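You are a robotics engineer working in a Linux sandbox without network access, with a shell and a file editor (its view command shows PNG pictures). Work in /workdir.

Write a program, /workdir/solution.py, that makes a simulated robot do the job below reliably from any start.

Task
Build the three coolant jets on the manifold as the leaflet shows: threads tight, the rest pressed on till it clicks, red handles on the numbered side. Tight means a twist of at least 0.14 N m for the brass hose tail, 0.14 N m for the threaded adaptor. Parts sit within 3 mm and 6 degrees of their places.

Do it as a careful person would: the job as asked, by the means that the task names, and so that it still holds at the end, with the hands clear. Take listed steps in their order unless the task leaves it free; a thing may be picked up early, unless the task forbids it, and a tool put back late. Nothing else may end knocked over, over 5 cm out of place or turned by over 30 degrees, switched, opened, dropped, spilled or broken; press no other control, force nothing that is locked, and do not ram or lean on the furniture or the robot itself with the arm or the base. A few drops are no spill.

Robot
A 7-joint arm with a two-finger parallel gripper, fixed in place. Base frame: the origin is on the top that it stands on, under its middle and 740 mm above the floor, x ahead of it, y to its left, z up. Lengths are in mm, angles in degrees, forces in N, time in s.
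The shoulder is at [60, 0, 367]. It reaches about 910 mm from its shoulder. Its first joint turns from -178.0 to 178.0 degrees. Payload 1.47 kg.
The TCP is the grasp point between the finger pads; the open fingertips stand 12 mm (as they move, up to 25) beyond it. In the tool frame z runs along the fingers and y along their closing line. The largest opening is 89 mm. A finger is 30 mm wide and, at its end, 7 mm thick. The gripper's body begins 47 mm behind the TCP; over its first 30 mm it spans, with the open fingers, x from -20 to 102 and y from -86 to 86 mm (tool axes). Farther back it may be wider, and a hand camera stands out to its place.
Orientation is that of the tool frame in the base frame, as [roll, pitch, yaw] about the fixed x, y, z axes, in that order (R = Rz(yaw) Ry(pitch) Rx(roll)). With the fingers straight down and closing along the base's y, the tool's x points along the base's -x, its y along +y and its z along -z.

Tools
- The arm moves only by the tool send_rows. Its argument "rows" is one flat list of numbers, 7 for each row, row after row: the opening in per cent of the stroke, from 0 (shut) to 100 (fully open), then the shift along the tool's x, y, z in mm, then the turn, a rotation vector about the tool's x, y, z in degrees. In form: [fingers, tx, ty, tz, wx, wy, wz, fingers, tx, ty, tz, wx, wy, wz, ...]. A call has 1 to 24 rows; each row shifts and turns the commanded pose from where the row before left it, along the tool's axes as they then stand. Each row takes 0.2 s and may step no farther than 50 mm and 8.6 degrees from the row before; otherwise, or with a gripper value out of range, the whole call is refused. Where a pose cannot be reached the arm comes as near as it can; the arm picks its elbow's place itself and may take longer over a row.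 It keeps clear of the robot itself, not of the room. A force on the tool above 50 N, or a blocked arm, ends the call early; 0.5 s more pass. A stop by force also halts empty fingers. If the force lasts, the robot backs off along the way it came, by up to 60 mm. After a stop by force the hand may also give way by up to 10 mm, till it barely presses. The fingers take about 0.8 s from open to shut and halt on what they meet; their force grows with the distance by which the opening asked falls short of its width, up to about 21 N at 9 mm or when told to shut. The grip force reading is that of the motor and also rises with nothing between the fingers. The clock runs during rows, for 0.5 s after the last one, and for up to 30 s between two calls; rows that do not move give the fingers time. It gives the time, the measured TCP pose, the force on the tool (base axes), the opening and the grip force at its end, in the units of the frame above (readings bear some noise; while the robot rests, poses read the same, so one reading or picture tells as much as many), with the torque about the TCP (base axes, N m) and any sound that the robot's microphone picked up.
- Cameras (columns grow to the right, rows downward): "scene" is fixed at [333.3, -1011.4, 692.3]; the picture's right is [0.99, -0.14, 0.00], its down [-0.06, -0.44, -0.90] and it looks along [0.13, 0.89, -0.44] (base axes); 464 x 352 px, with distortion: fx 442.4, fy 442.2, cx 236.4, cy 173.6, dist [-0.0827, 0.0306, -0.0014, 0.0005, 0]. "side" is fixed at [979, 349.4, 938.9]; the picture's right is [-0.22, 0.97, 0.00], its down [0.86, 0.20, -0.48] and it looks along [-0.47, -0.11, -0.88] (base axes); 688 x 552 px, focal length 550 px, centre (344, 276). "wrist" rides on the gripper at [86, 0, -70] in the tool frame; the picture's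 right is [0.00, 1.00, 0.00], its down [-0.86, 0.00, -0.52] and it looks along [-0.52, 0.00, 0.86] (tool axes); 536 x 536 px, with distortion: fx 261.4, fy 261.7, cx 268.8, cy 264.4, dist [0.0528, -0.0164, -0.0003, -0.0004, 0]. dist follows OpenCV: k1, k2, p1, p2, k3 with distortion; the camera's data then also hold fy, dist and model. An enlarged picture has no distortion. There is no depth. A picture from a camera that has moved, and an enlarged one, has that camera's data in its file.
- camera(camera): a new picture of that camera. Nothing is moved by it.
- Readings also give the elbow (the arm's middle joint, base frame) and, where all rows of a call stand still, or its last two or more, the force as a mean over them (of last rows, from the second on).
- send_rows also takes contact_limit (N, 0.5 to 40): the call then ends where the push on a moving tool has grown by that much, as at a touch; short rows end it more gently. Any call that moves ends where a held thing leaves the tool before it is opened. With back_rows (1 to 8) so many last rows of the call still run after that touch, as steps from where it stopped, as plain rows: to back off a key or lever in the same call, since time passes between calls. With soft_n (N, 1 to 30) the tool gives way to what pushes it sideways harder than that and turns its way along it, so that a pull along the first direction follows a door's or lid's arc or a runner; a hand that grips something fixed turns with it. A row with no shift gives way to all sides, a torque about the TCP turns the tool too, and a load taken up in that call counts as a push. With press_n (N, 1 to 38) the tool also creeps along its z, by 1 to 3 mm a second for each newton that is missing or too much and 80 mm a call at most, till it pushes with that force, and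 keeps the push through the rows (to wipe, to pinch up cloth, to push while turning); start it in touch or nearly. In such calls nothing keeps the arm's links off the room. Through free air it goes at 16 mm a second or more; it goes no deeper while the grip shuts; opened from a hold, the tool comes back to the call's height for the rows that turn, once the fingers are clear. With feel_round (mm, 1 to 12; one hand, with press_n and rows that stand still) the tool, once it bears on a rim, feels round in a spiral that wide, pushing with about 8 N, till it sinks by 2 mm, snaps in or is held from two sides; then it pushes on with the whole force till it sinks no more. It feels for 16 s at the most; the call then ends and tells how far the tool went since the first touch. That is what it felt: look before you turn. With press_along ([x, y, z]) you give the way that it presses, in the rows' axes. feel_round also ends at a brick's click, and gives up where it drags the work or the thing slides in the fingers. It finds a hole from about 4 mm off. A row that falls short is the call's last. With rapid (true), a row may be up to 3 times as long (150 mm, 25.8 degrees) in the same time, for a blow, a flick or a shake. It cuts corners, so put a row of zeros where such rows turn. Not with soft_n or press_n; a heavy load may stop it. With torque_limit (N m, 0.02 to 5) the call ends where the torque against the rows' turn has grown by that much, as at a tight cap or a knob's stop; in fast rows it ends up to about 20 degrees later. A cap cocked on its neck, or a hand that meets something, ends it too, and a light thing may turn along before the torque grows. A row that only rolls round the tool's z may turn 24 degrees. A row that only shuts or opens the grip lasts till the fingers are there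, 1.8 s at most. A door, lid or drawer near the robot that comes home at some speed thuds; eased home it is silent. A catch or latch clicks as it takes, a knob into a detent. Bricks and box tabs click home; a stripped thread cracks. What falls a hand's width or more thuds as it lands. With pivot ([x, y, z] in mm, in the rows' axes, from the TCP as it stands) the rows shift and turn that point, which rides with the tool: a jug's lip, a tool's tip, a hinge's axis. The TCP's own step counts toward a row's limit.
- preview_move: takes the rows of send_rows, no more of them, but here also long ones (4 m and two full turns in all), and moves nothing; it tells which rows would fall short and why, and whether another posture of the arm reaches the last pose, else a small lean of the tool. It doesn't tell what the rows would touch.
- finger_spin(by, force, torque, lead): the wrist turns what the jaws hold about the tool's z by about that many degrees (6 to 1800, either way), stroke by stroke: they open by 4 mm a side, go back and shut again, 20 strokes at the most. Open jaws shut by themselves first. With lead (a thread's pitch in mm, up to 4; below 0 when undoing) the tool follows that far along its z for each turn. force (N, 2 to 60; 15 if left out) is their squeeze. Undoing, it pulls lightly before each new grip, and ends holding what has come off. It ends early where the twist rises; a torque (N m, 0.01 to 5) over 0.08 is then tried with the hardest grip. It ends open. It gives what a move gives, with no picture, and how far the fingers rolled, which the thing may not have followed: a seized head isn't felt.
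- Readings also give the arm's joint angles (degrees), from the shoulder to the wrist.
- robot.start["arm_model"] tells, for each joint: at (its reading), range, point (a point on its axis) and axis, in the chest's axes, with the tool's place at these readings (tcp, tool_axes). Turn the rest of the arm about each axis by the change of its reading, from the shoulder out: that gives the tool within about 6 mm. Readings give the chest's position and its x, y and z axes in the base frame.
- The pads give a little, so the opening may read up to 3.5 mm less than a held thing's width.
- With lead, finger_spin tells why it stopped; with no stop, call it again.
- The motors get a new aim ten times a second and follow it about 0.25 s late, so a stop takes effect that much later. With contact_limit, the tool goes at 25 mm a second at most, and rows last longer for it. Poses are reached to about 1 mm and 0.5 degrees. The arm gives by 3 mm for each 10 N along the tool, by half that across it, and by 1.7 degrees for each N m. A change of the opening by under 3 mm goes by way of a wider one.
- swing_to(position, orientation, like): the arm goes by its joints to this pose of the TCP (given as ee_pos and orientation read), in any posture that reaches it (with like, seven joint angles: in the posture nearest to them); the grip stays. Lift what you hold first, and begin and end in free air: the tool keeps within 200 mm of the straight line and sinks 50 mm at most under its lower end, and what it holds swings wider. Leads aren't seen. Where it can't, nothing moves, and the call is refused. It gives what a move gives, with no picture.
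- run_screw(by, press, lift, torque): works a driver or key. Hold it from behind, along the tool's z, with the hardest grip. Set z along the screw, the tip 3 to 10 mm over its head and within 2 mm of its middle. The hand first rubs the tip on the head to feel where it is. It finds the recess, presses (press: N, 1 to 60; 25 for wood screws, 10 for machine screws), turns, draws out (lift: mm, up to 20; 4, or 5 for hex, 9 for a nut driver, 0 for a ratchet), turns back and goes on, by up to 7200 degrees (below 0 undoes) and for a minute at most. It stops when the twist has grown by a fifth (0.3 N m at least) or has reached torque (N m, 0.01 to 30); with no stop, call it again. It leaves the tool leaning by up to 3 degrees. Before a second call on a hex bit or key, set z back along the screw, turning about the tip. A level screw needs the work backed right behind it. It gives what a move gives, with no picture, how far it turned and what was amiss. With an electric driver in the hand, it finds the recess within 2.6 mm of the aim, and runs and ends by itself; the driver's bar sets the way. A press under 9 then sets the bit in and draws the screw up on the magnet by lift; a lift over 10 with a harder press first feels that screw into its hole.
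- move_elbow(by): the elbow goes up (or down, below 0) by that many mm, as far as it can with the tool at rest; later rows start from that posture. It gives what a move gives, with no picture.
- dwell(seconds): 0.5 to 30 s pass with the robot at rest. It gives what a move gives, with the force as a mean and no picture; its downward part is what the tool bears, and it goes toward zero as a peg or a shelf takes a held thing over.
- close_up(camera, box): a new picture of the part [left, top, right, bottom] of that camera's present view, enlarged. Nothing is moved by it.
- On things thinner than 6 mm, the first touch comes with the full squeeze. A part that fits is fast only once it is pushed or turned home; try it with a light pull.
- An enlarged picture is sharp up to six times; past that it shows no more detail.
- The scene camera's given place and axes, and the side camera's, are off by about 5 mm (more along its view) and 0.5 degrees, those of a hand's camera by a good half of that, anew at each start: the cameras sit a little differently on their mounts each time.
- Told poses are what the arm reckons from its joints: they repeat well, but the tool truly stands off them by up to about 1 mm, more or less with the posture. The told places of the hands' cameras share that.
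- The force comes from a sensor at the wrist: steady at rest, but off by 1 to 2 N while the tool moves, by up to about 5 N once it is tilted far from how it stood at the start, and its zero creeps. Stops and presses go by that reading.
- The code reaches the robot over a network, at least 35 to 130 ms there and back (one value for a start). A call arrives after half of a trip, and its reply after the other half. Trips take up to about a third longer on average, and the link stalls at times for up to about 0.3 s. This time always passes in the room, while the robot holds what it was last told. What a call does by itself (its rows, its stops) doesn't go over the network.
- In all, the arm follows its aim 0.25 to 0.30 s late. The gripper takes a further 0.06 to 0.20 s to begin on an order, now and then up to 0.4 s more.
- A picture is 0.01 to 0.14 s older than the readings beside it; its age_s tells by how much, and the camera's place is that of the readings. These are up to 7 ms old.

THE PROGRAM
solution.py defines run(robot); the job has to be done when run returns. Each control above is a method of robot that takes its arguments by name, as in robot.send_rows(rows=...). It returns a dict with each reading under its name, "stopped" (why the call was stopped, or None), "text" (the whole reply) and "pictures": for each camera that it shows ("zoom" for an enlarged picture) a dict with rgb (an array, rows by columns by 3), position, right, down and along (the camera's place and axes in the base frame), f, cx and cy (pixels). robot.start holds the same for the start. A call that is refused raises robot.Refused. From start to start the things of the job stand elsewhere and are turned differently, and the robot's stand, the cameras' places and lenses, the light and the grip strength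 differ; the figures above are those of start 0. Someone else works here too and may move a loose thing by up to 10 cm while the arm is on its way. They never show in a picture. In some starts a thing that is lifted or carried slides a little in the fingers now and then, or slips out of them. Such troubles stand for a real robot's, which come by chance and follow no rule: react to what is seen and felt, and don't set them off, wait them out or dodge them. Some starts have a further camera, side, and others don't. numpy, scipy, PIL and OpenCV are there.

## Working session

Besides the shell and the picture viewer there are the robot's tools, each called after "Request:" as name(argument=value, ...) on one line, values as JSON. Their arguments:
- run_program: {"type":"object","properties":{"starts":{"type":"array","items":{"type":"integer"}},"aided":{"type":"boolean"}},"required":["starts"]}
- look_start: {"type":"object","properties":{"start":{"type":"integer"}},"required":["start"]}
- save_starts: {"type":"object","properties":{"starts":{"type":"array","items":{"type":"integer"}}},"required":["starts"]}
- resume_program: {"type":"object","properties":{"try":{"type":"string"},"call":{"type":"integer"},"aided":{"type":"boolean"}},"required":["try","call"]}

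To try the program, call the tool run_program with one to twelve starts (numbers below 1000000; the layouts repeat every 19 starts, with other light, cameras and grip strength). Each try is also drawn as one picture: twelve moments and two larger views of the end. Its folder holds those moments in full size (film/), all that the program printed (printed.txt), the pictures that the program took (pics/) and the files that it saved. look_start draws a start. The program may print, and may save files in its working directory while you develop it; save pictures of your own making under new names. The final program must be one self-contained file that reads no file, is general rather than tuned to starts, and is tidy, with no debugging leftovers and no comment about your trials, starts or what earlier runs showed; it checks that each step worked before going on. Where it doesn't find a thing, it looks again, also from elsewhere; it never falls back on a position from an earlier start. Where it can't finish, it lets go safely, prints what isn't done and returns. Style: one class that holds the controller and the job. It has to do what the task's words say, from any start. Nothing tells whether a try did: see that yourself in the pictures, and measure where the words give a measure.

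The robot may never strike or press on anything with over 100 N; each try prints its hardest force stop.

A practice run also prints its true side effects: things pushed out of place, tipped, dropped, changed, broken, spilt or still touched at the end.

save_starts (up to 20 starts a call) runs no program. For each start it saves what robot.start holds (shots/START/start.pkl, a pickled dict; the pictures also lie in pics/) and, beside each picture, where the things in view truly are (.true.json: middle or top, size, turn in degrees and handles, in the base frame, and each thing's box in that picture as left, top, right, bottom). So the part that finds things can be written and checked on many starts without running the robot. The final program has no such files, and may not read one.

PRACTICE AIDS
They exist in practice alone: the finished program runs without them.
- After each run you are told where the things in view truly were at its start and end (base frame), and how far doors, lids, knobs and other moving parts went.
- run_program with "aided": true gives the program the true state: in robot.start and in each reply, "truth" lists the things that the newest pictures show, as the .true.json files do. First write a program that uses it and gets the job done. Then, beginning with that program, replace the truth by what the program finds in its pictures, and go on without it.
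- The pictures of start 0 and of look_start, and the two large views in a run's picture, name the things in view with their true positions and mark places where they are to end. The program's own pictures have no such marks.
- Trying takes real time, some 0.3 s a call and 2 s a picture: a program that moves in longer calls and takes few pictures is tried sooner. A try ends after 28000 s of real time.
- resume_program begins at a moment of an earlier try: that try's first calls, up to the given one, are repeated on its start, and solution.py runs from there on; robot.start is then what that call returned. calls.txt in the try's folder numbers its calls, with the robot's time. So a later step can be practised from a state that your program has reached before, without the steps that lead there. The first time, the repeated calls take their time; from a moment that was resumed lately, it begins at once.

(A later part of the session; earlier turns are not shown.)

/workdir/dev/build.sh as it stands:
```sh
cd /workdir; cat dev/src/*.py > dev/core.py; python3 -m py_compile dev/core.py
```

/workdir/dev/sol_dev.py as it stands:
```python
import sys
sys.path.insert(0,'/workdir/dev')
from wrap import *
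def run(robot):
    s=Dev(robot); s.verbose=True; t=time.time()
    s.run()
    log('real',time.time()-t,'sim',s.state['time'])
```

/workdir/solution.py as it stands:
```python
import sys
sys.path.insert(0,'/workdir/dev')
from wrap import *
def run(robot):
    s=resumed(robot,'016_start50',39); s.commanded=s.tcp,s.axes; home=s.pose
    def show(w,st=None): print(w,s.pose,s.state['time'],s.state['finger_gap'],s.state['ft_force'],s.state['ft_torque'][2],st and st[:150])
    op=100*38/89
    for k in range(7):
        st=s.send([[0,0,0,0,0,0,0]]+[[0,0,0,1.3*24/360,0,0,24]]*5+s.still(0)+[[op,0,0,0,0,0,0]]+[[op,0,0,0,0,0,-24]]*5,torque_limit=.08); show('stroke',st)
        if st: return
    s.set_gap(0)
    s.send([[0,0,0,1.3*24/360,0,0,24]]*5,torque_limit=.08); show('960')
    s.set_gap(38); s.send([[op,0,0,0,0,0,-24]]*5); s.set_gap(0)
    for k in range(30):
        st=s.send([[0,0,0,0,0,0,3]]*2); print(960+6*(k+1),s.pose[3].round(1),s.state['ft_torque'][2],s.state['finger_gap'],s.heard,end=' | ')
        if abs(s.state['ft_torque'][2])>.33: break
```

```bash
cd /workdir/dev/src; cat 65_map.py 70_job.py 99_run.py
```

```text
    # Keeping track of the loose parts

    def on_manifold(self, place):
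        """A place in the manifold's own frame."""
        return (place - self.manifold.foot) @ self.manifold.axes

    def supports(self, place, margin):
        """The heights of the topmost surfaces within a margin of a place."""
        slack = {0.0: -np.inf}
        for thing in filter(None, (self.manifold, self.strip)):
            own = (place - thing.foot) @ thing.axes
            slack.update({high: (abs(own[:2]) - corners.max(0)).max() for corners, _, high in thing.form.prisms})
        floor = max(z for z in slack if slack[z] < -margin)
        return [z for z in slack if z >= floor and slack[z] < margin]

    def identify(self, view, pixel):
        """The part that shows at a pixel, standing or lying, if there is one."""
        place = on_plane(view, pixel, 24.0)
        forms = likely_shapes(view, pixel, scale_at(view, place))
        best = Record(score=0.0)
        for fitter, rise, sure in ((fit_standing, 24.0, 0.7), (fit_lying, 12.0, 1.0)):
            for form in forms:
                for z in self.supports(place, 18):
                    fit = fitter(view, form, on_plane(view, pixel, z + rise) - UP * rise, 15)
                    if fit.score > best.score and z == max(self.supports(middle_of(fit), 5)):
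                        fit.score = judge(view, fit)
                        best = max(best, fit, key=lambda each: each.score)
            if best.score > sure:
                break
        return best if best.score > 0.5 and wholly_shown(view, best) else None

    def parts_in(self, view, known=()):
        """The loose parts that a view shows, other than the known ones."""
        plate = self.fixtures[0]
        known = [*known, *self.built]
        hidden = covered(view, [corners_of(body) for body in STAND + self.fixtures if body is not plate])
        for part in known:
            hidden |= silhouette(view, part)
        scale = scale_at(view, on_plane(view, np.array(hidden.shape[::-1]) / 2, 20.0))
        hidden = widened(hidden | (view.free < 1), 2 * scale)
        parts = []
        for pixel in busy_spots(view, scale, hidden):
            along, across, _ = self.on_manifold(on_plane(view, pixel, 24.0))
            if hidden[int(pixel[1]), int(pixel[0])] > 1 or abs(along) > 560 or not -240 < across < 400:
                continue
            part = self.identify(view, pixel)
            if part and apart(part, parts + known):
                parts.append(part)
                hidden[widened(silhouette(view, part), 3 * scale) > 0] = 2
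        return parts

    def sees(self, view, places):
        """Which places on the bench a view shows so well that a part there would be found."""
        around = np.array([[18, 0, 0], [-18, 0, 0], [0, 18, 0], [0, -18, 0], [0, 0, 52]])
        shown = in_sight(view, project(view, places[:, None] + around)).all(1) & (places @ view.axes[:, 2] > view.eye @ view.axes[:, 2])
        return shown & ~blocked(view.eye, places + UP * 12, self.screens)

    def notice(self, view):
        """Brings what is known of the loose parts up to date with a view."""
        held = [self.in_world(self.held, view)] if self.held else []
        kept, confirmed = [], []
        for part in self.loose:
            if wholly_shown(view, part):
                fit = fit_standing(view, part.form, part.foot, 6) if standing(part) else None
                if fit is None or judge(view, fit) < 0.68:
                    fit = self.identify(view, project(view, middle_of(part)))
                if fit and apart(fit, confirmed + held + self.built):
                    confirmed.append(fit)
                    continue
            kept.append(part)
        found = confirmed + self.parts_in(view, confirmed + held)
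        for part in kept:
            if apart(part, found) and not self.sees(view, (middle_of(part) * [1, 1, 0])[None])[0]:
                found.append(part)
        self.loose = found

    def lacking(self):
        """The shapes of which fewer parts are known than the job needs."""
        known = self.loose + self.built + [self.held] * bool(self.held)
        return [form for form, ports in STEPS if sum(part.form is form for part in known) < len(ports)]

    def search(self, near):
        """Looks over the bench, from a place outward, till no part is lacking or all has been seen twice."""
        cells = np.stack(np.meshgrid(np.arange(-500, 501, 25), np.arange(-200, 301, 25), 0), -1).reshape(-1, 3)
        cells = cells @ self.manifold.axes.T + self.manifold.foot
        column = cells[:, None] + UP * np.array([[20], [45], [70]])
        cells = cells[(distances(column, STAND + self.fixtures).min(1) > 10) & (self.radius(cells) < 900)]
        for half, distance, tilts in ((190, 400, (13, 0, 28, -15, -28, 45)), (130, 300, (-10, 30, 13, -28, 45))):
            unseen = cells
            while self.lacking() and len(unseen):
                crowd = (length(cells[:, None] - unseen) < half * 0.9).sum(1)
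                target = cells[np.argmax(crowd * np.exp(-length(cells - near) / 500))]
                view = self.look(target + UP * 15, half, distance, tilts=tilts)
                left = unseen
                if view:
                    self.notice(view)
                    left = unseen[~self.sees(view, unseen)]
                if len(left) == len(unseen):
                    hard = unseen[length(unseen - target).argmin()]
                    view = self.look(hard + UP * 15, 100, 280, tilts=tilts)
                    if view:
                        self.notice(view)
                    left = unseen[length(unseen - hard) > 70]
                unseen = left

    # Picking up and putting down

    @staticmethod
    def in_world(held, view):
        return Record(form=held.form, foot=view.tcp + view.tool @ held.foot, axes=view.tool @ held.axes)

    def grasps(self, part):
        """Ways to take a part that keep the hand clear of all else, the best first."""
        solids, screens = self.obstacles(without=[part]), self.screens
        handle = solids_of(part)[1:] if part.form is VALVE and standing(part) else []
        out_of_reach = set()
        for grip in self.grips[part.form.name]:
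            if standing(part) and grip.tilt > 54:
                continue
            gap = grip.width + 17 + 4 * threaded(part.form)
            shut, spread = self.hand_points(grip.width), self.hand_points(gap)
            poses = np.array([pose for pose in grip_poses(part, grip) if lowest(shut, pose) > 1.3
                              and tuple(pose[3:].round()) not in out_of_reach]).reshape(-1, 5)
            if not len(poses):
                continue
            poses = poses[(distances(carried(spread, poses), solids).min(1) > 2.5)
                          & (distances(carried(shut, poses), handle).min(1, initial=9) > 2)]
            options = []
            for pose in poses:
                axes = tool_axes(pose)
                load = Record(form=part.form, foot=(part.foot - pose[:3]) @ axes, axes=axes.T @ part.axes)
                if not grip.lays and lowest(shut, placing_pose(load, np.zeros(3), 0)) < 1.3:
                    continue
                points = self.hand_points(gap, load)
                for slanted in (False, True)[:1 + (abs(pose[4]) > 5)]:
                    hover = hover_over(pose, points, slanted)
                    room = distances(carried(spread, np.linspace(hover, pose, 7)), solids).min()
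                    if room > 2.5 and distances(carried(points_of(load), np.linspace(hover, pose, 4)[:3]), solids).min() > 2:
                        cost = (abs(wrap(self.bearing(pose) + 180 - pose[3])) / 60 - min(room, 9) / 2
                                + abs(wrap(pose[3] - self.pose[3])) / 90
                                + 5 * blocked(self.eye_at(hover), middle_of(part)[None], screens)[0]
                                + 12 * len(handle) * abs(load.axes[1, 1]))
                        options.append(Record(grip=grip, gap=gap, pose=pose, hover=hover, cost=cost))
                        break
            for option in sorted(options, key=lambda option: option.cost):
                if self.plain_joints(option.pose) is None or self.plain_joints(option.hover) is None:
                    out_of_reach.add(tuple(option.pose[3:].round()))
                else:
                    yield option

    def approach(self, part):
        """Brings the open hand over a part, and gives the grasp that is to follow."""
        for grasp in islice(self.grasps(part), 40):
            if abs(self.state["finger_gap"] - grasp.gap) > 3:
                self.set_gap(grasp.gap)
            if self.go(grasp.hover, grasp.pose):
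                return grasp
        raise Setback(f"no way was found to take a {part.form.name}")

    def pick(self, part):
        """Takes a loose part, after a last look at it from close by."""
        self.untwist()
        grasp = self.approach(part)
        for _ in range(3):
            view = self.snap(middle_of(part), 60)
            self.notice(view)
            alike = [other for other in self.loose if other.form is part.form]
            found = min(alike, key=lambda other: length(other.foot - part.foot), default=None)
            if found is None or length(found.foot - part.foot) > 40:
                raise Setback(f"a {part.form.name} is no longer where it was", part.foot)
            part, grasp = found, self.approach(found)
            if length(self.tcp - view.tcp) < 25 and (self.axes.T @ view.tool).trace() > 2.7:
                break
        self.reach(grasp.pose, step=10, contact_limit=6)
        self.set_gap(0)
        if not self.holding or self.state["finger_gap"] > grasp.grip.width + 11:
            raise Setback(f"the fingers did not close on the {part.form.name}", part.foot)
        self.loose = [other for other in self.loose if other is not part]
        self.held = Record(form=part.form, foot=(part.foot - self.tcp) @ self.axes, axes=self.axes.T @ part.axes,
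                           width=self.state["finger_gap"], tilt=grasp.pose[4], direct=grasp.grip.direct and standing(part))
        self.held.foot[1] -= middle_of(self.held)[1]
        self.reach(grasp.hover, step=20)

    def check_held(self, view):
        """Measures how the held part sits in the fingers."""
        held, tool = self.held, view.tool
        told = self.in_world(held, view)
        middle, ray = middle_of(told), unit(middle_of(told) - view.eye)
        scale = scale_at(view, middle)
        turns = [tool[:, 1]] + [told.axes[:, 2]] * (held.form is VALVE)
        best = refine(view, held.form, told.foot, told.axes, tool.T, turns)
        if best.score < 0.6 or length(best.foot - told.foot) > 2:
            guesses = []
            for tilt in (0, 10, -10, 20, -20, 35, -35, 50, -50, 70, -70, 90, -90):
                for depth in (0, 5, 10, -5):
                    axes = rotvec(tool[:, 1] * tilt) @ told.axes
                    foot = middle + ray * depth - axes[:, 2] * held.form.height / 2
                    shift, score = match(view, contour(view, held.form, foot, axes), 0.5 * scale, 12 * scale)
                    guesses.append((score, foot + view.axes[:, :2] @ shift / scale, axes))
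            for _, foot, axes in sorted(guesses, key=lambda guess: -guess[0])[:3]:
                fit = refine(view, held.form, foot, axes, tool.T, turns)
                best = fit if fit.score > best.score + 0.03 else best
        if best.score > 0.35:
            held.foot, held.axes = (best.foot - view.tcp) @ tool, tool.T @ best.axes
        return best.score

    def let_go(self):
        """Opens the fingers, and gives the part as they left it."""
        part = self.in_world(self.held, Record(tcp=self.tcp, tool=self.axes))
        gap, self.held = self.held.width + 16, None
        self.set_gap(gap)
        return part

    def free_places(self):
        """Places on the bench, between the things that stood on it, where a part is easy to take; the best first."""
        cells = np.stack(np.meshgrid(np.arange(-400, 401, 15), np.arange(-160, 201, 15), 0), -1).reshape(-1, 3)
        cells = cells @ self.manifold.axes.T + self.manifold.foot
        cells = cells[(cells[:, :2] @ self.bench[:, :2].T + self.bench[:, 2]).max(1) < -10]
        cells = cells[(self.radius(cells) > 290) & (self.radius(cells) < 640)]
        room = distances(cells[:, None] + UP * np.array([[3], [30], [70]]), self.obstacles(), 70).min(1)
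        room = np.minimum(room, np.min([length((cells - port.place)[:, :2]) for port in self.ports], 0) - 55)
        cost = length((cells - self.tcp)[:, :2]) / 15 - room
        return cells[room > 32][np.argsort(cost[room > 32])]

    def left_at(self, pose):
        """How the held part comes to rest on the bench when it is let go at a pose."""
        part = self.in_world(self.held, Record(tcp=pose[:3], tool=tool_axes(pose)))
        if part.axes[2, 2] > 0.7:
            part.foot, part.axes = part.foot * [1, 1, 0], turn(2, heading(part.axes[:, 0]))
        return part

    def put_down(self):
        """Sets the held part down where it can be taken again in a better grip."""
        for place in self.free_places()[:150:3]:
            for yaw in self.bearing(place) + 180 + np.array([0, 30, -30, 60, -60, 90, -90, 130, -130]):
                pose, hover, room = self.landing(place, yaw)
                if room < 8 or self.plain_joints(pose) is None:
                    continue
                part = self.left_at(pose)
                again = next(self.grasps(part), None)
                if not again or abs(wrap(self.bearing(place) + 180 - again.pose[3])) > 140:
                    continue
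                if (again.grip.direct if standing(part) else not again.grip.lays) and self.go(hover, pose):
                    view = self.snap(place + UP * 45, 75, fingers=False)
                    self.check_held(view)
                    self.notice(view)
                    pose, hover, room = self.landing(place, yaw)
                    if room < 4:
                        raise Setback("the place chosen for a part is not free")
                    self.reach(hover, raised(pose, 5), step=15)
                    self.move(raised(pose, -0.5), step=1.0, contact_limit=3)
                    self.loose.append(self.left_at(self.pose))
                    self.let_go()
                    self.reach(hover, step=15)
                    return
        raise Setback(f"no free place was found for a {self.held.form.name}")

    def landing(self, foot, yaw, without=()):
        """The pose that sets the held part on a place, the pose over it, and the open hand's room between."""
        pose, shut = placing_pose(self.held, foot, yaw), self.hand_points(self.held.width, self.held)
        pose[2] += max(0.0, 1.2 - lowest(self.hand_points(self.held.width), pose))
        hover = hover_over(pose, shut)
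        clouds = carried(self.hand_points(self.held.width + 16), np.linspace(hover, pose, 6))
        return pose, hover, distances(clouds, self.obstacles(without)).min()

    # Building

    @staticmethod
    def seat(port, below):
        """Where the foot of a part ends up that goes on top of so many others."""
        if not below:
            return port.place - UP * THREAD_DEPTH
        under = port.parts[below - 1]
        return under.foot + under.axes[:, 2] * (under.form.height - SNAP_DEPTH)

    def in_the_way(self, port, form):
        """A loose part that the fingers could touch while they work at a port."""
        tips = self.seat(port, len(port.parts)) + UP * (form.grip + FINGERTIP)
        clouds = carried(self.hand_points(41), np.array([[*tips, yaw, 0] for yaw in range(0, 360, 20)]))
        return next((part for part in self.loose if distances(clouds, solids_of(part)).min() < 2.5), None)

    def fetch(self, port, form):
        """Ends with a part of this shape in a grip fit for mounting it."""
        for _ in range(8):
            if self.held and not (self.held.form is form and self.held.direct):
                self.put_down()
            if self.held:
                return
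            part = self.in_the_way(port, form)
            if part and part.form is not form:
                self.pick(part)
                continue
            if not any(other.form is form for other in self.loose):
                self.search(port.place)
            alike = [other for other in self.loose if other.form is form]
            if not alike:
                break
            self.pick(part or min(alike, key=lambda other: length((other.foot - port.place)[:2])))
        raise Setback(f"no {form.name} could be fetched")

    def mounting_yaws(self):
        along = heading(self.manifold.axes[:, 0])
        if self.held.form is VALVE:
            return [along - heading(tool_axes(placing_pose(self.held, np.zeros(3), 0)) @ self.held.axes[:, 0])]
        if threaded(self.held.form):
            return self.spinning_yaw(self.manifold.foot) + np.array([0, -30, 30, -60, 60, -90, -120, -150])
        return along + np.array([90, -90, 60, 120, -60, -120, 0, 180])

    def spinning_yaw(self, place):
        """The yaw from which the wrist's strokes swing evenly about the middle of its range."""
        return self.bearing(place) + 180 + SPIN_STROKE / 2

    def mount_on(self, port):
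        """Sets the held part into its port or presses it onto its jet, and lets go of it."""
        form, seat = self.held.form, self.seat(port, len(port.parts))
        depth = THREAD_DEPTH if threaded(form) else SNAP_DEPTH
        for yaw in self.mounting_yaws():
            pose, _, room = self.landing(seat, yaw, port.parts)
            if room > 1 and self.go(raised(pose, depth + 26), pose):
                break
        else:
            self.held.direct = False
            raise Setback(f"the {form.name} can't be brought to its place in this grip")
        view = self.snap(seat + UP * (depth + 14 + form.height / 2), 50, fingers=False)
        self.check_held(view)
        under = port.parts[-1] if port.parts else Record(form=PORT, foot=port.place, axes=np.eye(3))
        fit = refine(view, under.form, under.foot, under.axes, np.eye(3)[:2], [])
        if fit.score > 0.45 and length(fit.foot - under.foot) < 4:
            seat = seat + fit.foot - under.foot
        pose = placing_pose(self.held, seat, self.mounting_yaws()[0] if form is VALVE else yaw)
        if abs(pose[4]) > 15:
            self.held.direct = False
            raise Setback(f"the {form.name} has turned in the fingers")
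        self.reach(raised(pose, depth + 3), step=12, within=0.8)
        if threaded(form):
            self.set_in(pose)
        else:
            self.press_on(pose)
        part = self.let_go()
        part.tight, part.turned = False, 0.0
        port.parts.append(part)
        self.reach(raised(self.pose, form.height - form.grip + 22), step=15)

    def set_in(self, seated):
        """Lowers a threaded part into its port till it rests on the thread."""
        resting = raised(seated, THREAD_DEPTH - THREAD_FREE)
        self.move(raised(resting, -1), step=1.5, contact_limit=4)
        if self.tcp[2] > resting[2] + 2.5:
            self.send(self.still(4), press_n=8, feel_round=4)
        if self.tcp[2] > resting[2] + 2.5:
            raise Setback(f"the {self.held.form.name} did not go into its port")

    def press_on(self, seated):
        """Presses a held part down till it clicks, and takes the push off again."""
        self.heard = ""
        for further in (1, 3.5, 6):
            self.move(raised(seated, -further), step=1.5, contact_limit=25)
            if "snap" in self.heard:
                break
        self.move(np.r_[self.tcp[:2], max(self.tcp[2], seated[2]), seated[3:]], step=2)

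    def check_top(self, port):
        """Looks at the part that went on last; gives how far it stands over its seat, or None if it is gone."""
        part, seat = port.parts[-1], self.seat(port, len(port.parts) - 1)
        view = self.snap(middle_of(part), 40)
        fits = []
        for rise in (0, 4, 8, 11):
            fit = fit_standing(view, part.form, seat + UP * rise, 3)
            turns = [UP] * bool(part.form.symmetry)
            fits.append(refine(view, part.form, fit.foot, fit.axes, np.eye(3), turns))
        fit = max(fits, key=lambda fit: fit.score)
        if judge(view, fit) < 0.45:
            return None
        ray = middle_of(fit) - view.eye
        slide = -(fit.foot - seat)[:2] @ ray[:2] / (ray[:2] @ ray[:2])
        part.foot, part.axes, part.fit = np.r_[seat[:2], fit.foot[2] + slide * ray[2]], fit.axes, fit
        return part.foot[2] - seat[2]

    def close_in(self, part, gap, yaw):
        """Brings the open fingers down round a part on the manifold, at about this yaw; gives the height they came from."""
        poses, height = grip_poses(part, self.grips[part.form.name][0]), self.tcp[2]
        poses = poses[np.argsort(abs(wrap(poses[:, 3] - yaw)))]
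        if abs(wrap(poses[0, 3] - self.pose[3])) > 45:
            self.untwist()
        self.set_gap(gap)
        for pose in poses[:3]:
            if self.go(np.r_[pose[:2], height, pose[3:]], pose):
                self.reach(pose, step=10, contact_limit=6)
                return height
        raise Setback(f"no way was found to the {part.form.name} on the manifold")

    def tighten(self, part):
        """Screws a part in, quickly at first; tells whether the twist at the wrist rose to what is tight."""
        height = self.close_in(part, 38, self.spinning_yaw(part.foot))
        spread, slack = self.opening, self.state["ft_torque"][2]
        self.opening = 0.0

        def turning(by, step):
            return [[0, 0, 0, THREAD_LEAD * step / 360, 0, 0, step]] * round(by / step)

        back = [[spread, 0, 0, 0, 0, 0, 0]] + [[spread, 0, 0, 0, 0, 0, -24]] * round(SPIN_STROKE / 24)
        for _ in range(12):
            step = 24 if part.turned + SPIN_STROKE < THREAD_TURN - 90 else 4
            if self.send(self.still() + turning(SPIN_STROKE, step) + back, torque_limit=0.08):
                break
            part.turned += SPIN_STROKE
        for _ in range(16):
            tight = self.state["ft_torque"][2] - slack > TIGHT
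            if tight or self.send(turning(2.5, 2.5)):
                break
        self.set_gap(38)
        self.commanded = self.tcp, self.axes
        self.reach(np.r_[self.tcp[:2], height, self.pose[3], 0], step=15)
        return tight

    def press_top(self, part, rise):
        """Presses a perched part home with the shut fingers."""
        above = self.pose
        touch = np.r_[part.foot + UP * (part.form.height + FINGERTIP), above[3], 0]
        self.set_gap(0)
        self.reach(raised(touch, 4))
        self.move(raised(touch, -rise - 10), step=1.5, contact_limit=32)
        self.reach(raised(touch, 12))
        self.set_gap(42)
        self.reach(above)

    def twist(self, part, by):
        """Turns a valve on its ball."""
        height = self.close_in(part, 40, self.pose[3])
        self.set_gap(0)
        self.move(self.pose + [0, 0, 0, by, 0], torque_limit=0.12)
        self.set_gap(40)
        self.reach(raised(self.pose, height - self.tcp[2]), step=15)

    def secure(self, port):
        """Checks the part that went on last, and works on it till it is fast and rightly turned."""
        part = port.parts[-1]
        for _ in range(6):
            rise = self.check_top(port)
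            if rise is None:
                port.parts.pop()
                raise Setback(f"the {part.form.name} did not stay in its place", port.place)
            askew = wrap(heading(self.manifold.axes[:, 0]) - heading(part.axes[:, 0]))
            if threaded(part.form) and not (part.tight and rise < 2):
                part.tight = self.tighten(part)
            elif rise > 3:
                self.press_top(part, rise)
            elif part.form is VALVE and abs(askew) > 3.5:
                self.twist(part, askew)
            else:
                part.foot = self.seat(port, len(port.parts) - 1)
                return
        raise Setback(f"the {part.form.name} could not be made fast")

    def recover(self, place):
        """After a setback: backs away upward, and looks for what may have moved or fallen."""
        if self.held and not self.holding:
            self.held = None
            self.call("dwell", seconds=2)
        if not self.held:
            self.set_gap(45)
        rise = TRAVEL_FLOOR - lowest(self.hand_points(self.state["finger_gap"], self.held), self.pose)
        self.move(raised(self.pose, max(rise, 30)), step=15, contact_limit=10)
        if not self.held:
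            self.untwist()
            view = self.look(place * [1, 1, 0] + UP * (max(self.supports(place, 15)) + 15), 150, 330)
            if view:
                self.notice(view)
            self.search(place)

    def add(self, port, form):
        """Adds one part to a port or its jet; tells whether it is fast there."""
        count, trouble = len(port.parts) + 1, None
        for _ in range(10):
            try:
                if trouble:
                    self.recover(trouble[1] if len(trouble) > 1 else self.tcp)
                if len(port.parts) < count:
                    self.fetch(port, form)
                    self.mount_on(port)
                self.secure(port)
                return True
            except Setback as setback:
                trouble = setback.args
                print(f"Trying again, as {trouble[0]}.")
        return False

    def run(self):
        if not self.find_fixtures():
            print("Nothing is done: the manifold was not found.")
            return
        self.search(self.manifold.foot)
        stood = [points_of(thing) for thing in (self.manifold, *self.loose)]
        self.bench = ConvexHull(np.vstack(stood)[:, :2]).equations
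        for form, numbers in STEPS:
            for number in numbers:
                if not self.add(self.ports[number], form):
                    print(f"Not done: the {form.name} at port {number or 'IN'}, and all that follows.")
                    return
        self.move(raised(self.pose, 80))
        print("The three jets are built.")

def run(robot):
    JetBuilder(robot).run()
```

```bash
cd /workdir/dev; cat wrap.py mock.py; cat t_c.py t_v.py
```

```text
import sys,pickle,time,os
sys.path.insert(0,'/workdir/dev')
import core
from core import *
LOG=open('log.txt','a')
def log(*a): print(*a,file=LOG,flush=True)
core.print=lambda *a: (log('>>>',*a),print(*a) if not str(a[0]).startswith('Trying') else None)
np.set_printoptions(precision=1,suppress=True,linewidth=200)
def slim(t): return None if t is None else Record(**{k:(v.name if k=='form' else v) for k,v in vars(t).items() if k not in('view','fit')})
def lean(ax): return round(float(np.degrees(np.arccos(min(1,ax[2,2])))),1)
T0=time.time()
FORMS={f.name:f for f in (TAIL,ADAPTOR,VALVE,GREY,GREEN,NOZZLE)}; FORMS.update(m=MANIFOLD,s=STRIP,l=LEAFLET)
class Dev(JetBuilder):
    nview=0; ncall=0; truth=None; verbose=False
    def call(s,control,**k):
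        j0=s.joints; r=super().call(control,**k); s.ncall+=1
        if control in('finger_spin','swing_to'): log('   ',control,j0.round(),'->',s.joints.round(),s.state['elbow'],'t',s.state['time'])
        if r.get('truth') and r['pictures']: s.truth=r['truth']
        if control=='preview_move' and 'would fall short' in r['text']: log('   preview:',r['text'][:160].replace('\n','|'))
        extra=[l[:120].replace('; the commanded pose is now the measured one','') for l in r['text'].split('\n') if l and not l.startswith(('time','ee_pos','orient','ft_','finger_gap','gripper_f','joint','elbow','chest','mean force','stops so far','force, mean','hardest press'))]
        extra=['TOUCH' if 'changed by as much' in l else l for l in extra]
        if 'ee_pos' in r and (extra or 'press_n' in k): log('   #%d'%s.ncall,control[:6],r.get('ee_pos'),r.get('ft_force'),r.get('finger_gap'),extra)
        return r
    def snap(s,target,half,fingers=True):
        v=super().snap(target,half,fingers); s.nview+=1; v.n=s.nview
        pickle.dump(dict(view=Record(**{**vars(v),'free':v.free.astype(np.uint8)}),truth=s.truth,target=target,half=half,manifold=s.manifold,call=s.ncall,mount=s.mount,error=s.mount_error,held=slim(s.held),gap=s.state['finger_gap'],loose=[slim(p) for p in s.loose],built=[[slim(p) for p in q.parts] for q in s.ports]),open('v%03d.pkl'%s.nview,'wb'))
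        return v
    def err(s,p):
        if not s.truth: return ''
        c=middle_of(p)-(p.axes[:,1]*3.5 if p.form is VALVE else 0)
        t=min((t for t in s.truth if t['name']==p.form.name),key=lambda t:length(t['centre']-c),default=None)
        return '' if t is None else 'err %s yaw %.0f/%s tilt %s/%s'%(c-t['centre'],heading(p.axes[:,0]),t['yaw'],lean(p.axes),t['tilt'])
    def find_fixtures(s):
        ok=super().find_fixtures(); m=s.manifold
        if ok: log('man',m.foot,heading(m.axes[:,0]).round(2),s.mount_error.round(2).tolist(),'strip',s.strip and round(s.strip.score,2),'leaflet',s.leaflet and round(s.leaflet.score,2)); pickle.dump((m,s.strip,s.leaflet,s.mount_error),open('fix.pkl','wb'))
        return ok
    def search(s,near):
        n=s.nview; super().search(near); log('search v%d..%d loose %d lacking %s'%(n+1,s.nview,len(s.loose),[f.name for f in s.lacking()]))
    def add(s,port,form):
        n=[p is port for p in s.ports].index(True); s.save()
        log('==',form.name,n,'#%d t=%.0f real=%.0f'%(s.ncall,s.state['time'],time.time()-T0)); return super().add(port,form)
    def approach(s,part):
        g=super().approach(part); s.last=(g,part); return g
    def pick(s,part):
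        super().pick(part); g,p=s.last
        log(' pick v%d #%d'%(s.nview,s.ncall),p.foot,round(getattr(p,'score',0),2),s.err(p),'| pose',g.pose[3:],'gt',g.grip.tilt,'direct' if s.held.direct else 'RELAY','gap',s.held.width,'foot',s.held.foot)
    def check_held(s,view):
        f=s.held.foot.copy(); sc=super().check_held(view)
        log(' held v%d %.2f'%(view.n,sc),'moved',s.held.foot-f,'J',s.joints.round().astype(int).tolist(),s.err(s.in_world(s.held,view))); return sc
    def put_down(s):
        super().put_down(); log(' put #%d'%s.ncall,s.loose[-1].foot)
    def check_top(s,port):
        r=super().check_top(port); p=port.parts[-1]
        log(' top v%d #%d'%(s.nview,s.ncall),None if r is None else (round(float(r),1),round(p.fit.score,2),p.fit.foot-p.foot,s.err(p))); return r
    def save(s):
        class P(pickle.Pickler):
            def persistent_id(_,o):
                if isinstance(o,Record):
                    if hasattr(o,'cache') and o is not s.lens: return 'view'
                    return next((k for k,f in FORMS.items() if f is o),None)
        d={k:v for k,v in vars(s).items() if k not in('robot','grips','skins','state','last')}
        P(open('ck%03d.pkl'%s.ncall,'wb')).dump(d)
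def resumed(robot,run,call):
    class U(pickle.Unpickler):
        def persistent_load(_,k): return FORMS.get(k)
    s=Dev.__new__(Dev); vars(s).update(U(open('/workdir/runs/%s/ck%03d.pkl'%(run,call),'rb')).load())
    s.robot=robot; s.state=robot.start; s.skins={}; s.grips={f.name:grips_of(f) for f,_ in STEPS}
    if 'ee_pos' not in s.state: s.call('dwell',seconds=.5)
    return s
def go_on(s):
    for k,(form,numbers) in enumerate(STEPS):
        for n in numbers:
            if len(s.ports[n].parts)<max(k,1) and not s.add(s.ports[n],form): log('FAILED'); return
from t_b import *
import json,core,os
np.set_printoptions(precision=1,suppress=True,linewidth=200)
def layout(n):
    T={}
    for f in glob.glob(f'/workdir/shots/{n}/pics/*.true.json'):
        j=json.load(open(f)); j=j if isinstance(j,list) else j.get('things',j)
        for t in j: T[(t['name'],tuple(t['centre']))]=t
    return list(T.values())
def start(n): return pickle.load(open(f'/workdir/shots/{n}/start.pkl','rb'))
if not os.path.exists('mans.pkl'):
    M={}
    for n in range(19):
        st=start(n); bars=sorted([b for p in st['pictures'].values() for b in green_bars(make_view(p),np.array([60,0,367.]))],key=lambda b:-b[0])
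        _,mid,yaw=bars[0]; yaw=round(yaw/45)*45.
        if (level(yaw)@(mid-[60,0,0])<0)!=(n==13): yaw+=180
        M[n]=(mid,wrap(yaw))
    for r in glob.glob('/workdir/runs/011_*'):
        m=pickle.load(open(r+'/fix.pkl','rb'))[0]; M[int(r.split('start')[1])%19]=(m.foot,heading(m.axes[:,0]))
    pickle.dump(M,open('mans.pkl','wb'))
MANS=pickle.load(open('mans.pkl','rb'))
class Robot:
    class Refused(Exception): pass
    def __init__(s,n): s.start=start(n)
class Mock(JetBuilder):
    """planning only: moves are perfect, pictures tell the truth"""
    def __init__(s,n):
        super().__init__(Robot(n)); s.state=dict(s.state); s.notes=[]
        foot,yaw=MANS[n]; ax=turn(2,yaw); s.manifold=Record(form=MANIFOLD,foot=foot,axes=ax); s.strip=Record(form=STRIP,foot=foot-ax[:,1]*98.8,axes=ax)
        lf=Record(foot=foot+ax@[10,200,0],axes=ax@turn(0,60))
        s.fixtures=solids_of(s.manifold)+solids_of(s.strip)+[solid(lf.foot+lf.axes@[0,150,-70],(215,156,72),lf.axes)]
        along=(s.shoulder-foot)@ax[:,0]
        s.bounds=[solid(foot+ax@[0,600,0],(2000,200,2000),ax)]+[solid(foot+ax[:,0]*side*(max(590,side*along+250)+200),(200,2000,2000),ax) for side in (1,-1)]
        s.ports=[Record(place=foot+ax@[x,0,z],parts=[]) for x,z,_ in MANIFOLD.rings]
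        for t,j in zip(true_things(layout(n)),layout(n)):
            if t.axes is None: t.axes=turn(2,44.5)@turn(1,97); t.foot=t.c-t.axes[:,2]*23.3
            s.loose.append(t)
        s.bench=ConvexHull(np.vstack([points_of(t) for t in (s.manifold,*s.loose)])[:,:2]).equations
        s.take_posture(s.bearing(foot))
    def put(s,pose,joints):
        s.state.update({'ee_pos':pose[:3].copy(),'orientation':Rotation.from_matrix(tool_axes(pose)).as_euler('xyz',degrees=True),'joint angles':joints})
    def reckon(s,*a): pass
    def take_posture(s,b):
        s.notes.append('POSTURE')
        pose=np.r_[(s.shoulder+400*level(b))[:2],400,b+180,10]; s.put(pose,s.plain_joints(pose))
    def move(s,*poses,step=45,**k):
        poses=np.array([s.pose,*poses])
        poses[1:,3]-=360*round((poses[1,3]-poses[0,3])/360)
        d=in_steps(poses,25,7); tr=follow(s.model,s.joints,d,5)
        if tr is None: return 'IK'
        s.put(d[-1],tr[0][-1])
    def set_gap(s,gap):
        s.state['finger_gap']=gap if gap else s.last.grip.width
    def approach(s,part):
        s.last=super().approach(part); return s.last
    def pick(s,part):
        t=time.time(); super().pick(part); g=s.last
        if not s.held.direct or time.time()-t>2: s.notes.append('%s r%.0f gt%d t%d %.0fs'%(part.form.name[-7:],s.radius(part.foot),g.grip.tilt,g.pose[4],time.time()-t))
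    def allowed(s,p): return True
    def snap(s,*a,**k): return Record(tcp=s.tcp,tool=s.axes)
    def notice(s,v): pass
    def check_held(s,v): return 1
    def search(s,n): pass
    def set_in(s,p): s.reach(p)
    def press_on(s,p): s.reach(p)
    def secure(s,port): port.parts[-1].foot=s.seat(port,len(port.parts)-1)
    def call(s,*a,**k): return {}
    def recover(s,p): pass
def play(n):
    s=Mock(n); s.notes=[]; t=time.time()
    core.refine=lambda v,f,foot,axes,*a,**k: Record(score=0)
    core.print=lambda m: s.notes.append(m)
    ok=all(s.add(s.ports[k],form) for form,ks in STEPS for k in ks)
    out=[]; [out.append(x) for x in s.notes if x not in out]
    print(n,'OK' if ok else 'FAIL','%.0fs'%(time.time()-t),out,flush=True); return s
if __name__=='__main__':
    for n in (map(int,sys.argv[1:]) if sys.argv[1:] else range(19)): play(n)
from t_b import *
def fake(run):
    m,strip,leaf,err=pickle.load(open(run+'/fix.pkl','rb'))
    s=JetBuilder.__new__(JetBuilder); s.manifold=m; s.strip=strip; s.ports=[]; s.loose=[]
    s.fixtures=solids_of(m)+solids_of(strip)+[solid(leaf.foot + leaf.axes @ [0, 150, -70], (215, 156, 72), leaf.axes)]
    return s
def compare(v,found,truth,tag):
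    T=true_things(truth); errs=[]; bad=False
    for p in found:
        t=min(T,key=lambda t:length(t.c-middle_of(p))); e=middle_of(p)-t.c; t.hit=True
        if length(e)>5.5 or t.form.name!=p.form.name or standing(p)!=(t.axes is not None): print(tag,'BAD',p.form.name,round(p.score,2),standing(p),'true',t.form.name,e,project(v,middle_of(p))); bad=True
        else: errs.append((*e,p.score,wrap(heading(p.axes[:,0])-heading(t.axes[:,0]),p.form.symmetry) if p.form.symmetry and t.axes is not None else 0))
    for t in T:
        q=project(v,t.c); m=22*scale_at(v,t.c)
        if not hasattr(t,'hit') and q.min()>m and q.max()<536-m: print(tag,'MISS',t.form.name,q); bad=True
    return errs,bad
if __name__=='__main__':
    E=[]; ims=[]; t0=time.time(); n=0
    for run in sorted(glob.glob('/workdir/runs/011_*')):
        s=fake(run)
        for f in sorted(glob.glob(run+'/v00[5-9].pkl')):
            d=load(f); found=s.parts_in(d.view); n+=1
            e,bad=compare(d.view,found,d.truth,f[-11:-4]); E+=e
            if bad:
                im=base(d.view)
                for p in found: draw(d.view,p,im)
                ims.append(im)
    print(len(E),(time.time()-t0)/n); print(np.percentile(E,[0,5,50,95,100],axis=0))
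    if ims: mont(ims[:9],3,480)
# show views with known loose (cyan), truth centres (red) : t_v.py run n n n
from t_b import *
run=sys.argv[1]; ims=[]
for n in map(int,sys.argv[2:]):
    d=load('/workdir/runs/%s/v%03d.pkl'%(run,n)); v=d.view; im=base(v)
    for p in d.loose:
        p.form=FORMS[p.form]
        if (p.foot-v.eye)@v.axes[:,2]>30 and in_sight(v,project(v,middle_of(p))[None])[0]: draw(v,p,im,(255,255,0),4)
    for t in d.truth or []:
        if t['name'] in FORMS: cv2.circle(im,tuple(project(v,np.array(t['centre'],float)).astype(int).tolist()),3,(0,0,255),-1)
    cv2.putText(im,'v%d #%d'%(n,d.call),(5,20),0,.7,(0,255,0),2); ims.append(im)
    y=heading(v.tool[:,1])-90; print(n,'tcp',v.tcp,'yaw %.0f tilt %.0f'%(y,np.degrees(np.arctan2(-v.tool[:,2]@level(y),-v.tool[2,2]))),'target',d.target,'gap',d.gap)
mont(ims,min(len(ims),4 if len(ims)>6 else 3),400 if len(ims)>6 else 480)
```

```bash
cd /workdir; cp dev/sol_dev.py solution.py; sh dev/build.sh; cd dev; nproc; (for n in 0 1 2 3 4 5 6 7 8 9 10 11 12 13 14 15 16 17 18; do echo $n; done | xargs -P 6 -n 1 python3 mock.py) 2>&1 | cut -c1-420; python3 t_c.py 2>&1 | tail -20; cat t_b.py; ls ../runs
```

```text
2
3 OK 14s ['POSTURE', ' nozzle r730 gt12 t12 1s', ' nozzle r758 gt12 t12 1s']
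5 OK 23s ['POSTURE', 't valve r202 gt-12 t-12 2s', 'e piece r733 gt12 t12 2s', 'e piece r815 gt34 t34 5s', ' nozzle r723 gt12 t12 2s']
2 OK 27s ['POSTURE', 'Trying again, as the hand was stopped: IK.', 't valve r338 gt0 t0 5s', "Trying again, as the coolant valve can't be brought to its place in this grip."]
1 OK 27s ['POSTURE', 'adaptor r724 gt12 t12 1s', 't valve r202 gt-12 t-12 2s', 'Trying again, as the hand was stopped: IK.', "Trying again, as the coolant valve can't be brought to its place in this grip.", ' nozzle r731 gt12 t12 2s']
4 OK 37s ['se tail r217 gt-12 t-12 1s', 'adaptor r189 gt-12 t-12 1s', 'adaptor r175 gt-12 t-12 1s', 'POSTURE', 't valve r195 gt-12 t-12 17s', 'e piece r205 gt-12 t-12 3s']
0 OK 40s ['adaptor r165 gt-24 t-24 2s', 'adaptor r786 gt24 t24 1s', 't valve r196 gt-12 t-12 3s', 'POSTURE', 'e piece r223 gt12 t12 3s', 'Trying again, as the hand was stopped: IK.', 'e piece r147 gt-24 t-24 9s', 'e piece r735 gt12 t12 2s', ' nozzle r747 gt12 t12 2s']
9 OK 19s ['POSTURE', 'e piece r153 gt-24 t-24 7s']
6 OK 35s ['POSTURE', 'adaptor r211 gt-12 t-12 1s', 't valve r165 gt-12 t-12 3s', 'e piece r213 gt-12 t-12 4s', 'e piece r221 gt12 t12 2s', 'e piece r814 gt34 t34 6s', ' nozzle r778 gt24 t24 3s']
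7 OK 34s ['se tail r475 gt0 t0 0s', 'adaptor r760 gt24 t24 1s', 'POSTURE', 't valve r346 gt0 t0 8s', 't valve r194 gt-12 t-12 2s', 'e piece r220 gt12 t12 2s', 'e piece r780 gt24 t24 4s', ' nozzle r748 gt12 t12 2s']
8 OK 30s ['se tail r603 gt90 t-7 1s', 'se tail r614 gt66 t-31 1s', 'POSTURE', 'e piece r752 gt12 t12 2s', ' nozzle r747 gt12 t12 2s', ' nozzle r796 gt24 t24 4s']
10 OK 30s ['POSTURE', 'adaptor r728 gt12 t12 1s', 't valve r217 gt-12 t-12 3s', 'e piece r227 gt12 t12 4s', 'e piece r741 gt12 t12 2s', ' nozzle r787 gt24 t24 4s', ' nozzle r783 gt24 t24 3s']
14 OK 20s ['POSTURE', 't valve r230 gt0 t0 2s', 't valve r213 gt-12 t-12 2s', 'e piece r735 gt12 t12 2s', ' nozzle r722 gt12 t12 1s']
11 OK 43s ['POSTURE', 'adaptor r759 gt12 t12 1s', 't valve r142 gt-24 t-24 16s', 'e piece r186 gt-12 t-12 8s', ' nozzle r818 gt34 t34 5s']
13 OK 40s ['adaptor r226 gt12 t12 1s', 'POSTURE', 't valve r771 gt24 t24 4s', 'e piece r223 gt-12 t-12 5s', 'e piece r123 gt-34 t-34 6s', ' nozzle r177 gt-24 t-24 4s', ' nozzle r103 gt-24 t-24 5s']
16 OK 27s ['POSTURE', 't valve r222 gt12 t12 2s', 'e piece r218 gt-12 t-12 3s', 'e piece r737 gt12 t12 2s', ' nozzle r779 gt24 t24 4s', ' nozzle r759 gt12 t12 4s']
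12 OK 55s ['POSTURE', 'adaptor r189 gt-12 t-12 1s', 't valve r227 gt12 t12 3s', 't valve r149 gt-24 t-24 12s', 'e piece r168 gt-24 t-24 7s', 'e piece r166 gt-12 t-12 13s', 'e piece r765 gt24 t24 3s']
15 OK 48s ['POSTURE', 'adaptor r484 gt24 t24 2s', 'Trying again, as the hand was stopped: IK.', "Trying again, as the coolant valve can't be brought to its place in this grip.", 'e piece r167 gt-24 t-24 5s', ' nozzle r761 gt24 t24 2s', ' nozzle r813 gt34 t34 2s']
18 OK 27s ['adaptor r830 gt34 t34 2s', 't valve r182 gt-24 t-24 8s', 't valve r206 gt-12 t-12 2s', 'POSTURE', 'e piece r141 gt-24 t-24 4s', 'e piece r812 gt34 t34 2s']
17 OK 31s ['POSTURE', 't valve r174 gt-24 t-24 8s', 't valve r179 gt-12 t-12 9s', 'e piece r212 gt-12 t-12 1s', 'e piece r156 gt-24 t-24 2s', 'e piece r187 gt-12 t-12 1s', 'e piece r762 gt24 t24 1s', 'e piece r737 gt12 t12 0s']
Still running in the background as job /tmp/bash_jobs.1000/a959c77668d8 (pid 3859).
```

```bash
sleep 120; cat /tmp/bash_jobs.1000/a959c77668d8/stdout | tail -n +20; cat /tmp/bash_jobs.1000/a959c77668d8/rc
```

```text
17 OK 31s ['POSTURE', 't valve r174 gt-24 t-24 8s', 't valve r179 gt-12 t-12 9s', 'e piece r212 gt-12 t-12 1s', 'e piece r156 gt-24 t-24 2s', 'e piece r187 gt-12 t-12 1s', 'e piece r762 gt24 t24 1s', 'e piece r737 gt12 t12 0s']
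27/v009 MISS brass hose tail [246.86 500.47]
30/v006 MISS coolant valve [508.24 369.14]
207 10.948727355003356
[[-4.71 -3.26 -0.    0.6  -6.13]
 [-2.69 -2.26  0.    0.66 -2.2 ]
 [ 0.27  0.39  0.    0.8   0.  ]
 [ 2.27  2.63  0.    0.91  1.28]
 [ 4.78  4.66  0.64  0.97 12.39]]
from tl import *
FORMS={f.name:f for f in (TAIL,ADAPTOR,VALVE,GREY,GREEN,NOZZLE)}
def true_things(truth):
    out=[]
    for t in truth:
        f=FORMS.get(t['name'])
        if f is None: continue
        ax=turn(2,t['yaw']); c=np.array(t['centre'],float)
        if t['tilt']>20: out.append(Record(form=f,foot=c,axes=None,c=c)); continue
        foot=np.r_[c[:2],t['foot_top_z'][0]]
        if f is VALVE: foot=foot+ax[:,1]*3.5
        out.append(Record(form=f,foot=foot,axes=ax,c=foot+UP*f.height/2))
    return out
if __name__=='__main__':
    S={}; B=[]
    for f in sorted(glob.glob('/workdir/runs/011_*/v00[1-9].pkl')):
        d=load(f); v=d.view
        if f[-5] in '1234': continue
        sp,b=busy_spots(v,scale_at(v,d.target),1-v.free)
        for t in true_things(d.truth):
            if t.axes is None: continue
            p=project(v,t.c)
            if p.min()<25 or p.max()>510: continue
            sh=shades(v,t)
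            if sh: S.setdefault(t.form.name,[]).append(sh)
            k=length(sp-p).argmin(); B.append((b[k],length(sp[k]-p)/scale_at(v,t.c),len(sp),t.form.name,f[-20:]))
    for k,a in S.items(): print(k,len(a),np.percentile(a,[0,5,50,95,100],axis=0).T.round(2).tolist())
    B.sort(); print(*[(round(float(a),3),round(float(b),1),*c) for a,b,*c in B[:6]],sep='\n'); print(np.percentile([b[1] for b in B],[50,90,99,100]),np.percentile([b[2] for b in B],[50,90,100]))
002_start0
003_start8
004_start0
005_start0
006_start0
007_start0
008_start0
009_start0
010_start0
010_start13
011_start20
011_start21
011_start23
011_start26
011_start27
011_start30
011_start31
011_start32
011_start34
011_start36
012_start0
013_start0
014_start0
014_start27
015_start27
016_start38
016_start49
016_start50
016_start51
017_start50
018_start50
019_start50
0
```

```bash
cd /workdir/runs; ls 016_start49 | grep -v pkl; grep -E "^ top|^==" 016_start49/log.txt | cut -c1-200; tail -30 016_start49/printed.txt | cut -c1-250
```

```text
calls.txt
film
film.png
log.txt
pics
printed.txt
solution.py
== brass hose tail 0 #46 t=114 real=158
 top v16 #64 (5.3, 0.86, array([-0.5, -0.6, -1.3]), 'err [ 0.6 -0.5  1.6] yaw 20/-100.0 tilt 0.0/0')
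 top v17 #71 (0.2, 0.87, array([-0.1,  0.1, -0.2]), 'err [ 0.6 -0.5  0.5] yaw 22/-98.0 tilt 0.0/0')
== threaded adaptor 1 #71 t=228 real=264
 top v20 #91 (4.6, 0.78, array([-0.3,  0.2, -0.1]), 'err [ 0.6 -0.7  0.9] yaw 20/-40.0 tilt 0.0/0')
 top v21 #98 (0.5, 0.77, array([ 0.,  0., -0.]), 'err [ 0.6 -0.7  0.7] yaw 20/-40.0 tilt 0.0/0')
== threaded adaptor 2 #98 t=340 real=367
 top v24 #115 (4.6, 0.79, array([-0.3,  0.1, -0.2]), 'err [ 0.6 -0.9  0.8] yaw 21/81.0 tilt 0.0/0')
 top v25 #122 (0.5, 0.76, array([ 0.1,  0.1, -0.1]), 'err [ 0.6 -0.9  0.8] yaw 21/81.0 tilt 0.0/0')
== threaded adaptor 3 #122 t=447 real=467
 top v30 #155 (4.2, 0.8, array([-0.4,  0.3,  0. ]), 'err [ 0.6 -1.   0.5] yaw 20/-40.0 tilt 0.0/0')
 top v31 #162 (1.0, 0.81, array([-0.1,  0.4, -0.6]), 'err [ 0.6 -1.   1.3] yaw 22/-38.0 tilt 0.0/0')
== coolant valve 1 #162 t=584 real=606
 top v34 #179 (0.1, 0.76, array([ 0.1, -0.9,  1.5]), 'err [ 0.6 -0.2  0.3] yaw 1/1.0 tilt 0.0/0')
== coolant valve 2 #179 t=608 real=630
 top v37 #198 (0.6, 0.74, array([ 0. , -0.4,  0.7]), 'err [0.6 0.6 0.8] yaw 1/1.0 tilt 0.0/0')
== coolant valve 3 #198 t=638 real=660
 top v42 #234 (0.7, 0.73, array([ 0.1, -0.3,  0.5]), 'err [0.6 0.5 1. ] yaw 1/1.0 tilt 0.0/0')
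== long grey hose piece 1 #234 t=701 real=734
 top v45 #253 (0.6, 0.77, array([ 0.1, -0.7,  1.2]), 'err [ 0.6 -0.7  0.8] yaw 0/-120.0 tilt 0.0/0')
== long grey hose piece 2 #253 t=726 real=764
 top v48 #270 (0.7, 0.76, array([ 0.1, -0.6,  0.9]), 'err [ 0.6 -0.9  1. ] yaw 0/-11.0 tilt 0.0/0')
== long grey hose piece 3 #270 t=754 real=793
 top v53 #303 (0.6, 0.76, array([ 0.1, -0.6,  1.1]), 'err [ 0.6 -1.   0.9] yaw 0/17.0 tilt 0.0/0')
== short green hose piece 1 #303 t=816 real=872
 top v56 #321 (0.8, 0.89, array([-0. , -0.6,  1. ]), 'err [ 0.6 -0.7  0.8] yaw 0/-124.0 tilt 0.0/0')
== short green hose piece 2 #321 t=846 real=910
 top v59 #338 (0.8, 0.89, array([ 0.2, -0.5,  0.8]), 'err [ 0.6 -0.9  0.8] yaw 0/135.0 tilt 0.0/0')
== short green hose piece 3 #338 t=877 real=945
 top v62 #355 (1.0, 0.89, array([ 0.1, -0.5,  0.8]), 'err [ 0.6 -1.   1. ] yaw 0/72.0 tilt 0.0/0')
== yellow nozzle 1 #355 t=905 real=976
 top v65 #375 (1.0, 0.94, array([ 0.3, -0.5,  0.8]), 'err [ 0.6 -0.7  0.5] yaw 0/178.0 tilt 0.0/0')
== yellow nozzle 2 #375 t=938 real=1013
 top v68 #393 (1.1, 0.93, array([ 0. , -0.5,  0.8]), 'err [ 0.6 -0.9  0.6] yaw 0/-150.0 tilt 0.0/0')
== yellow nozzle 3 #393 t=968 real=1045
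 top v73 #429 (0.5, 0.93, array([-0. , -0.7,  1.1]), 'err [ 0.6 -1.   1. ] yaw 0/-2.0 tilt 0.0/0')
The three jets are built.
```

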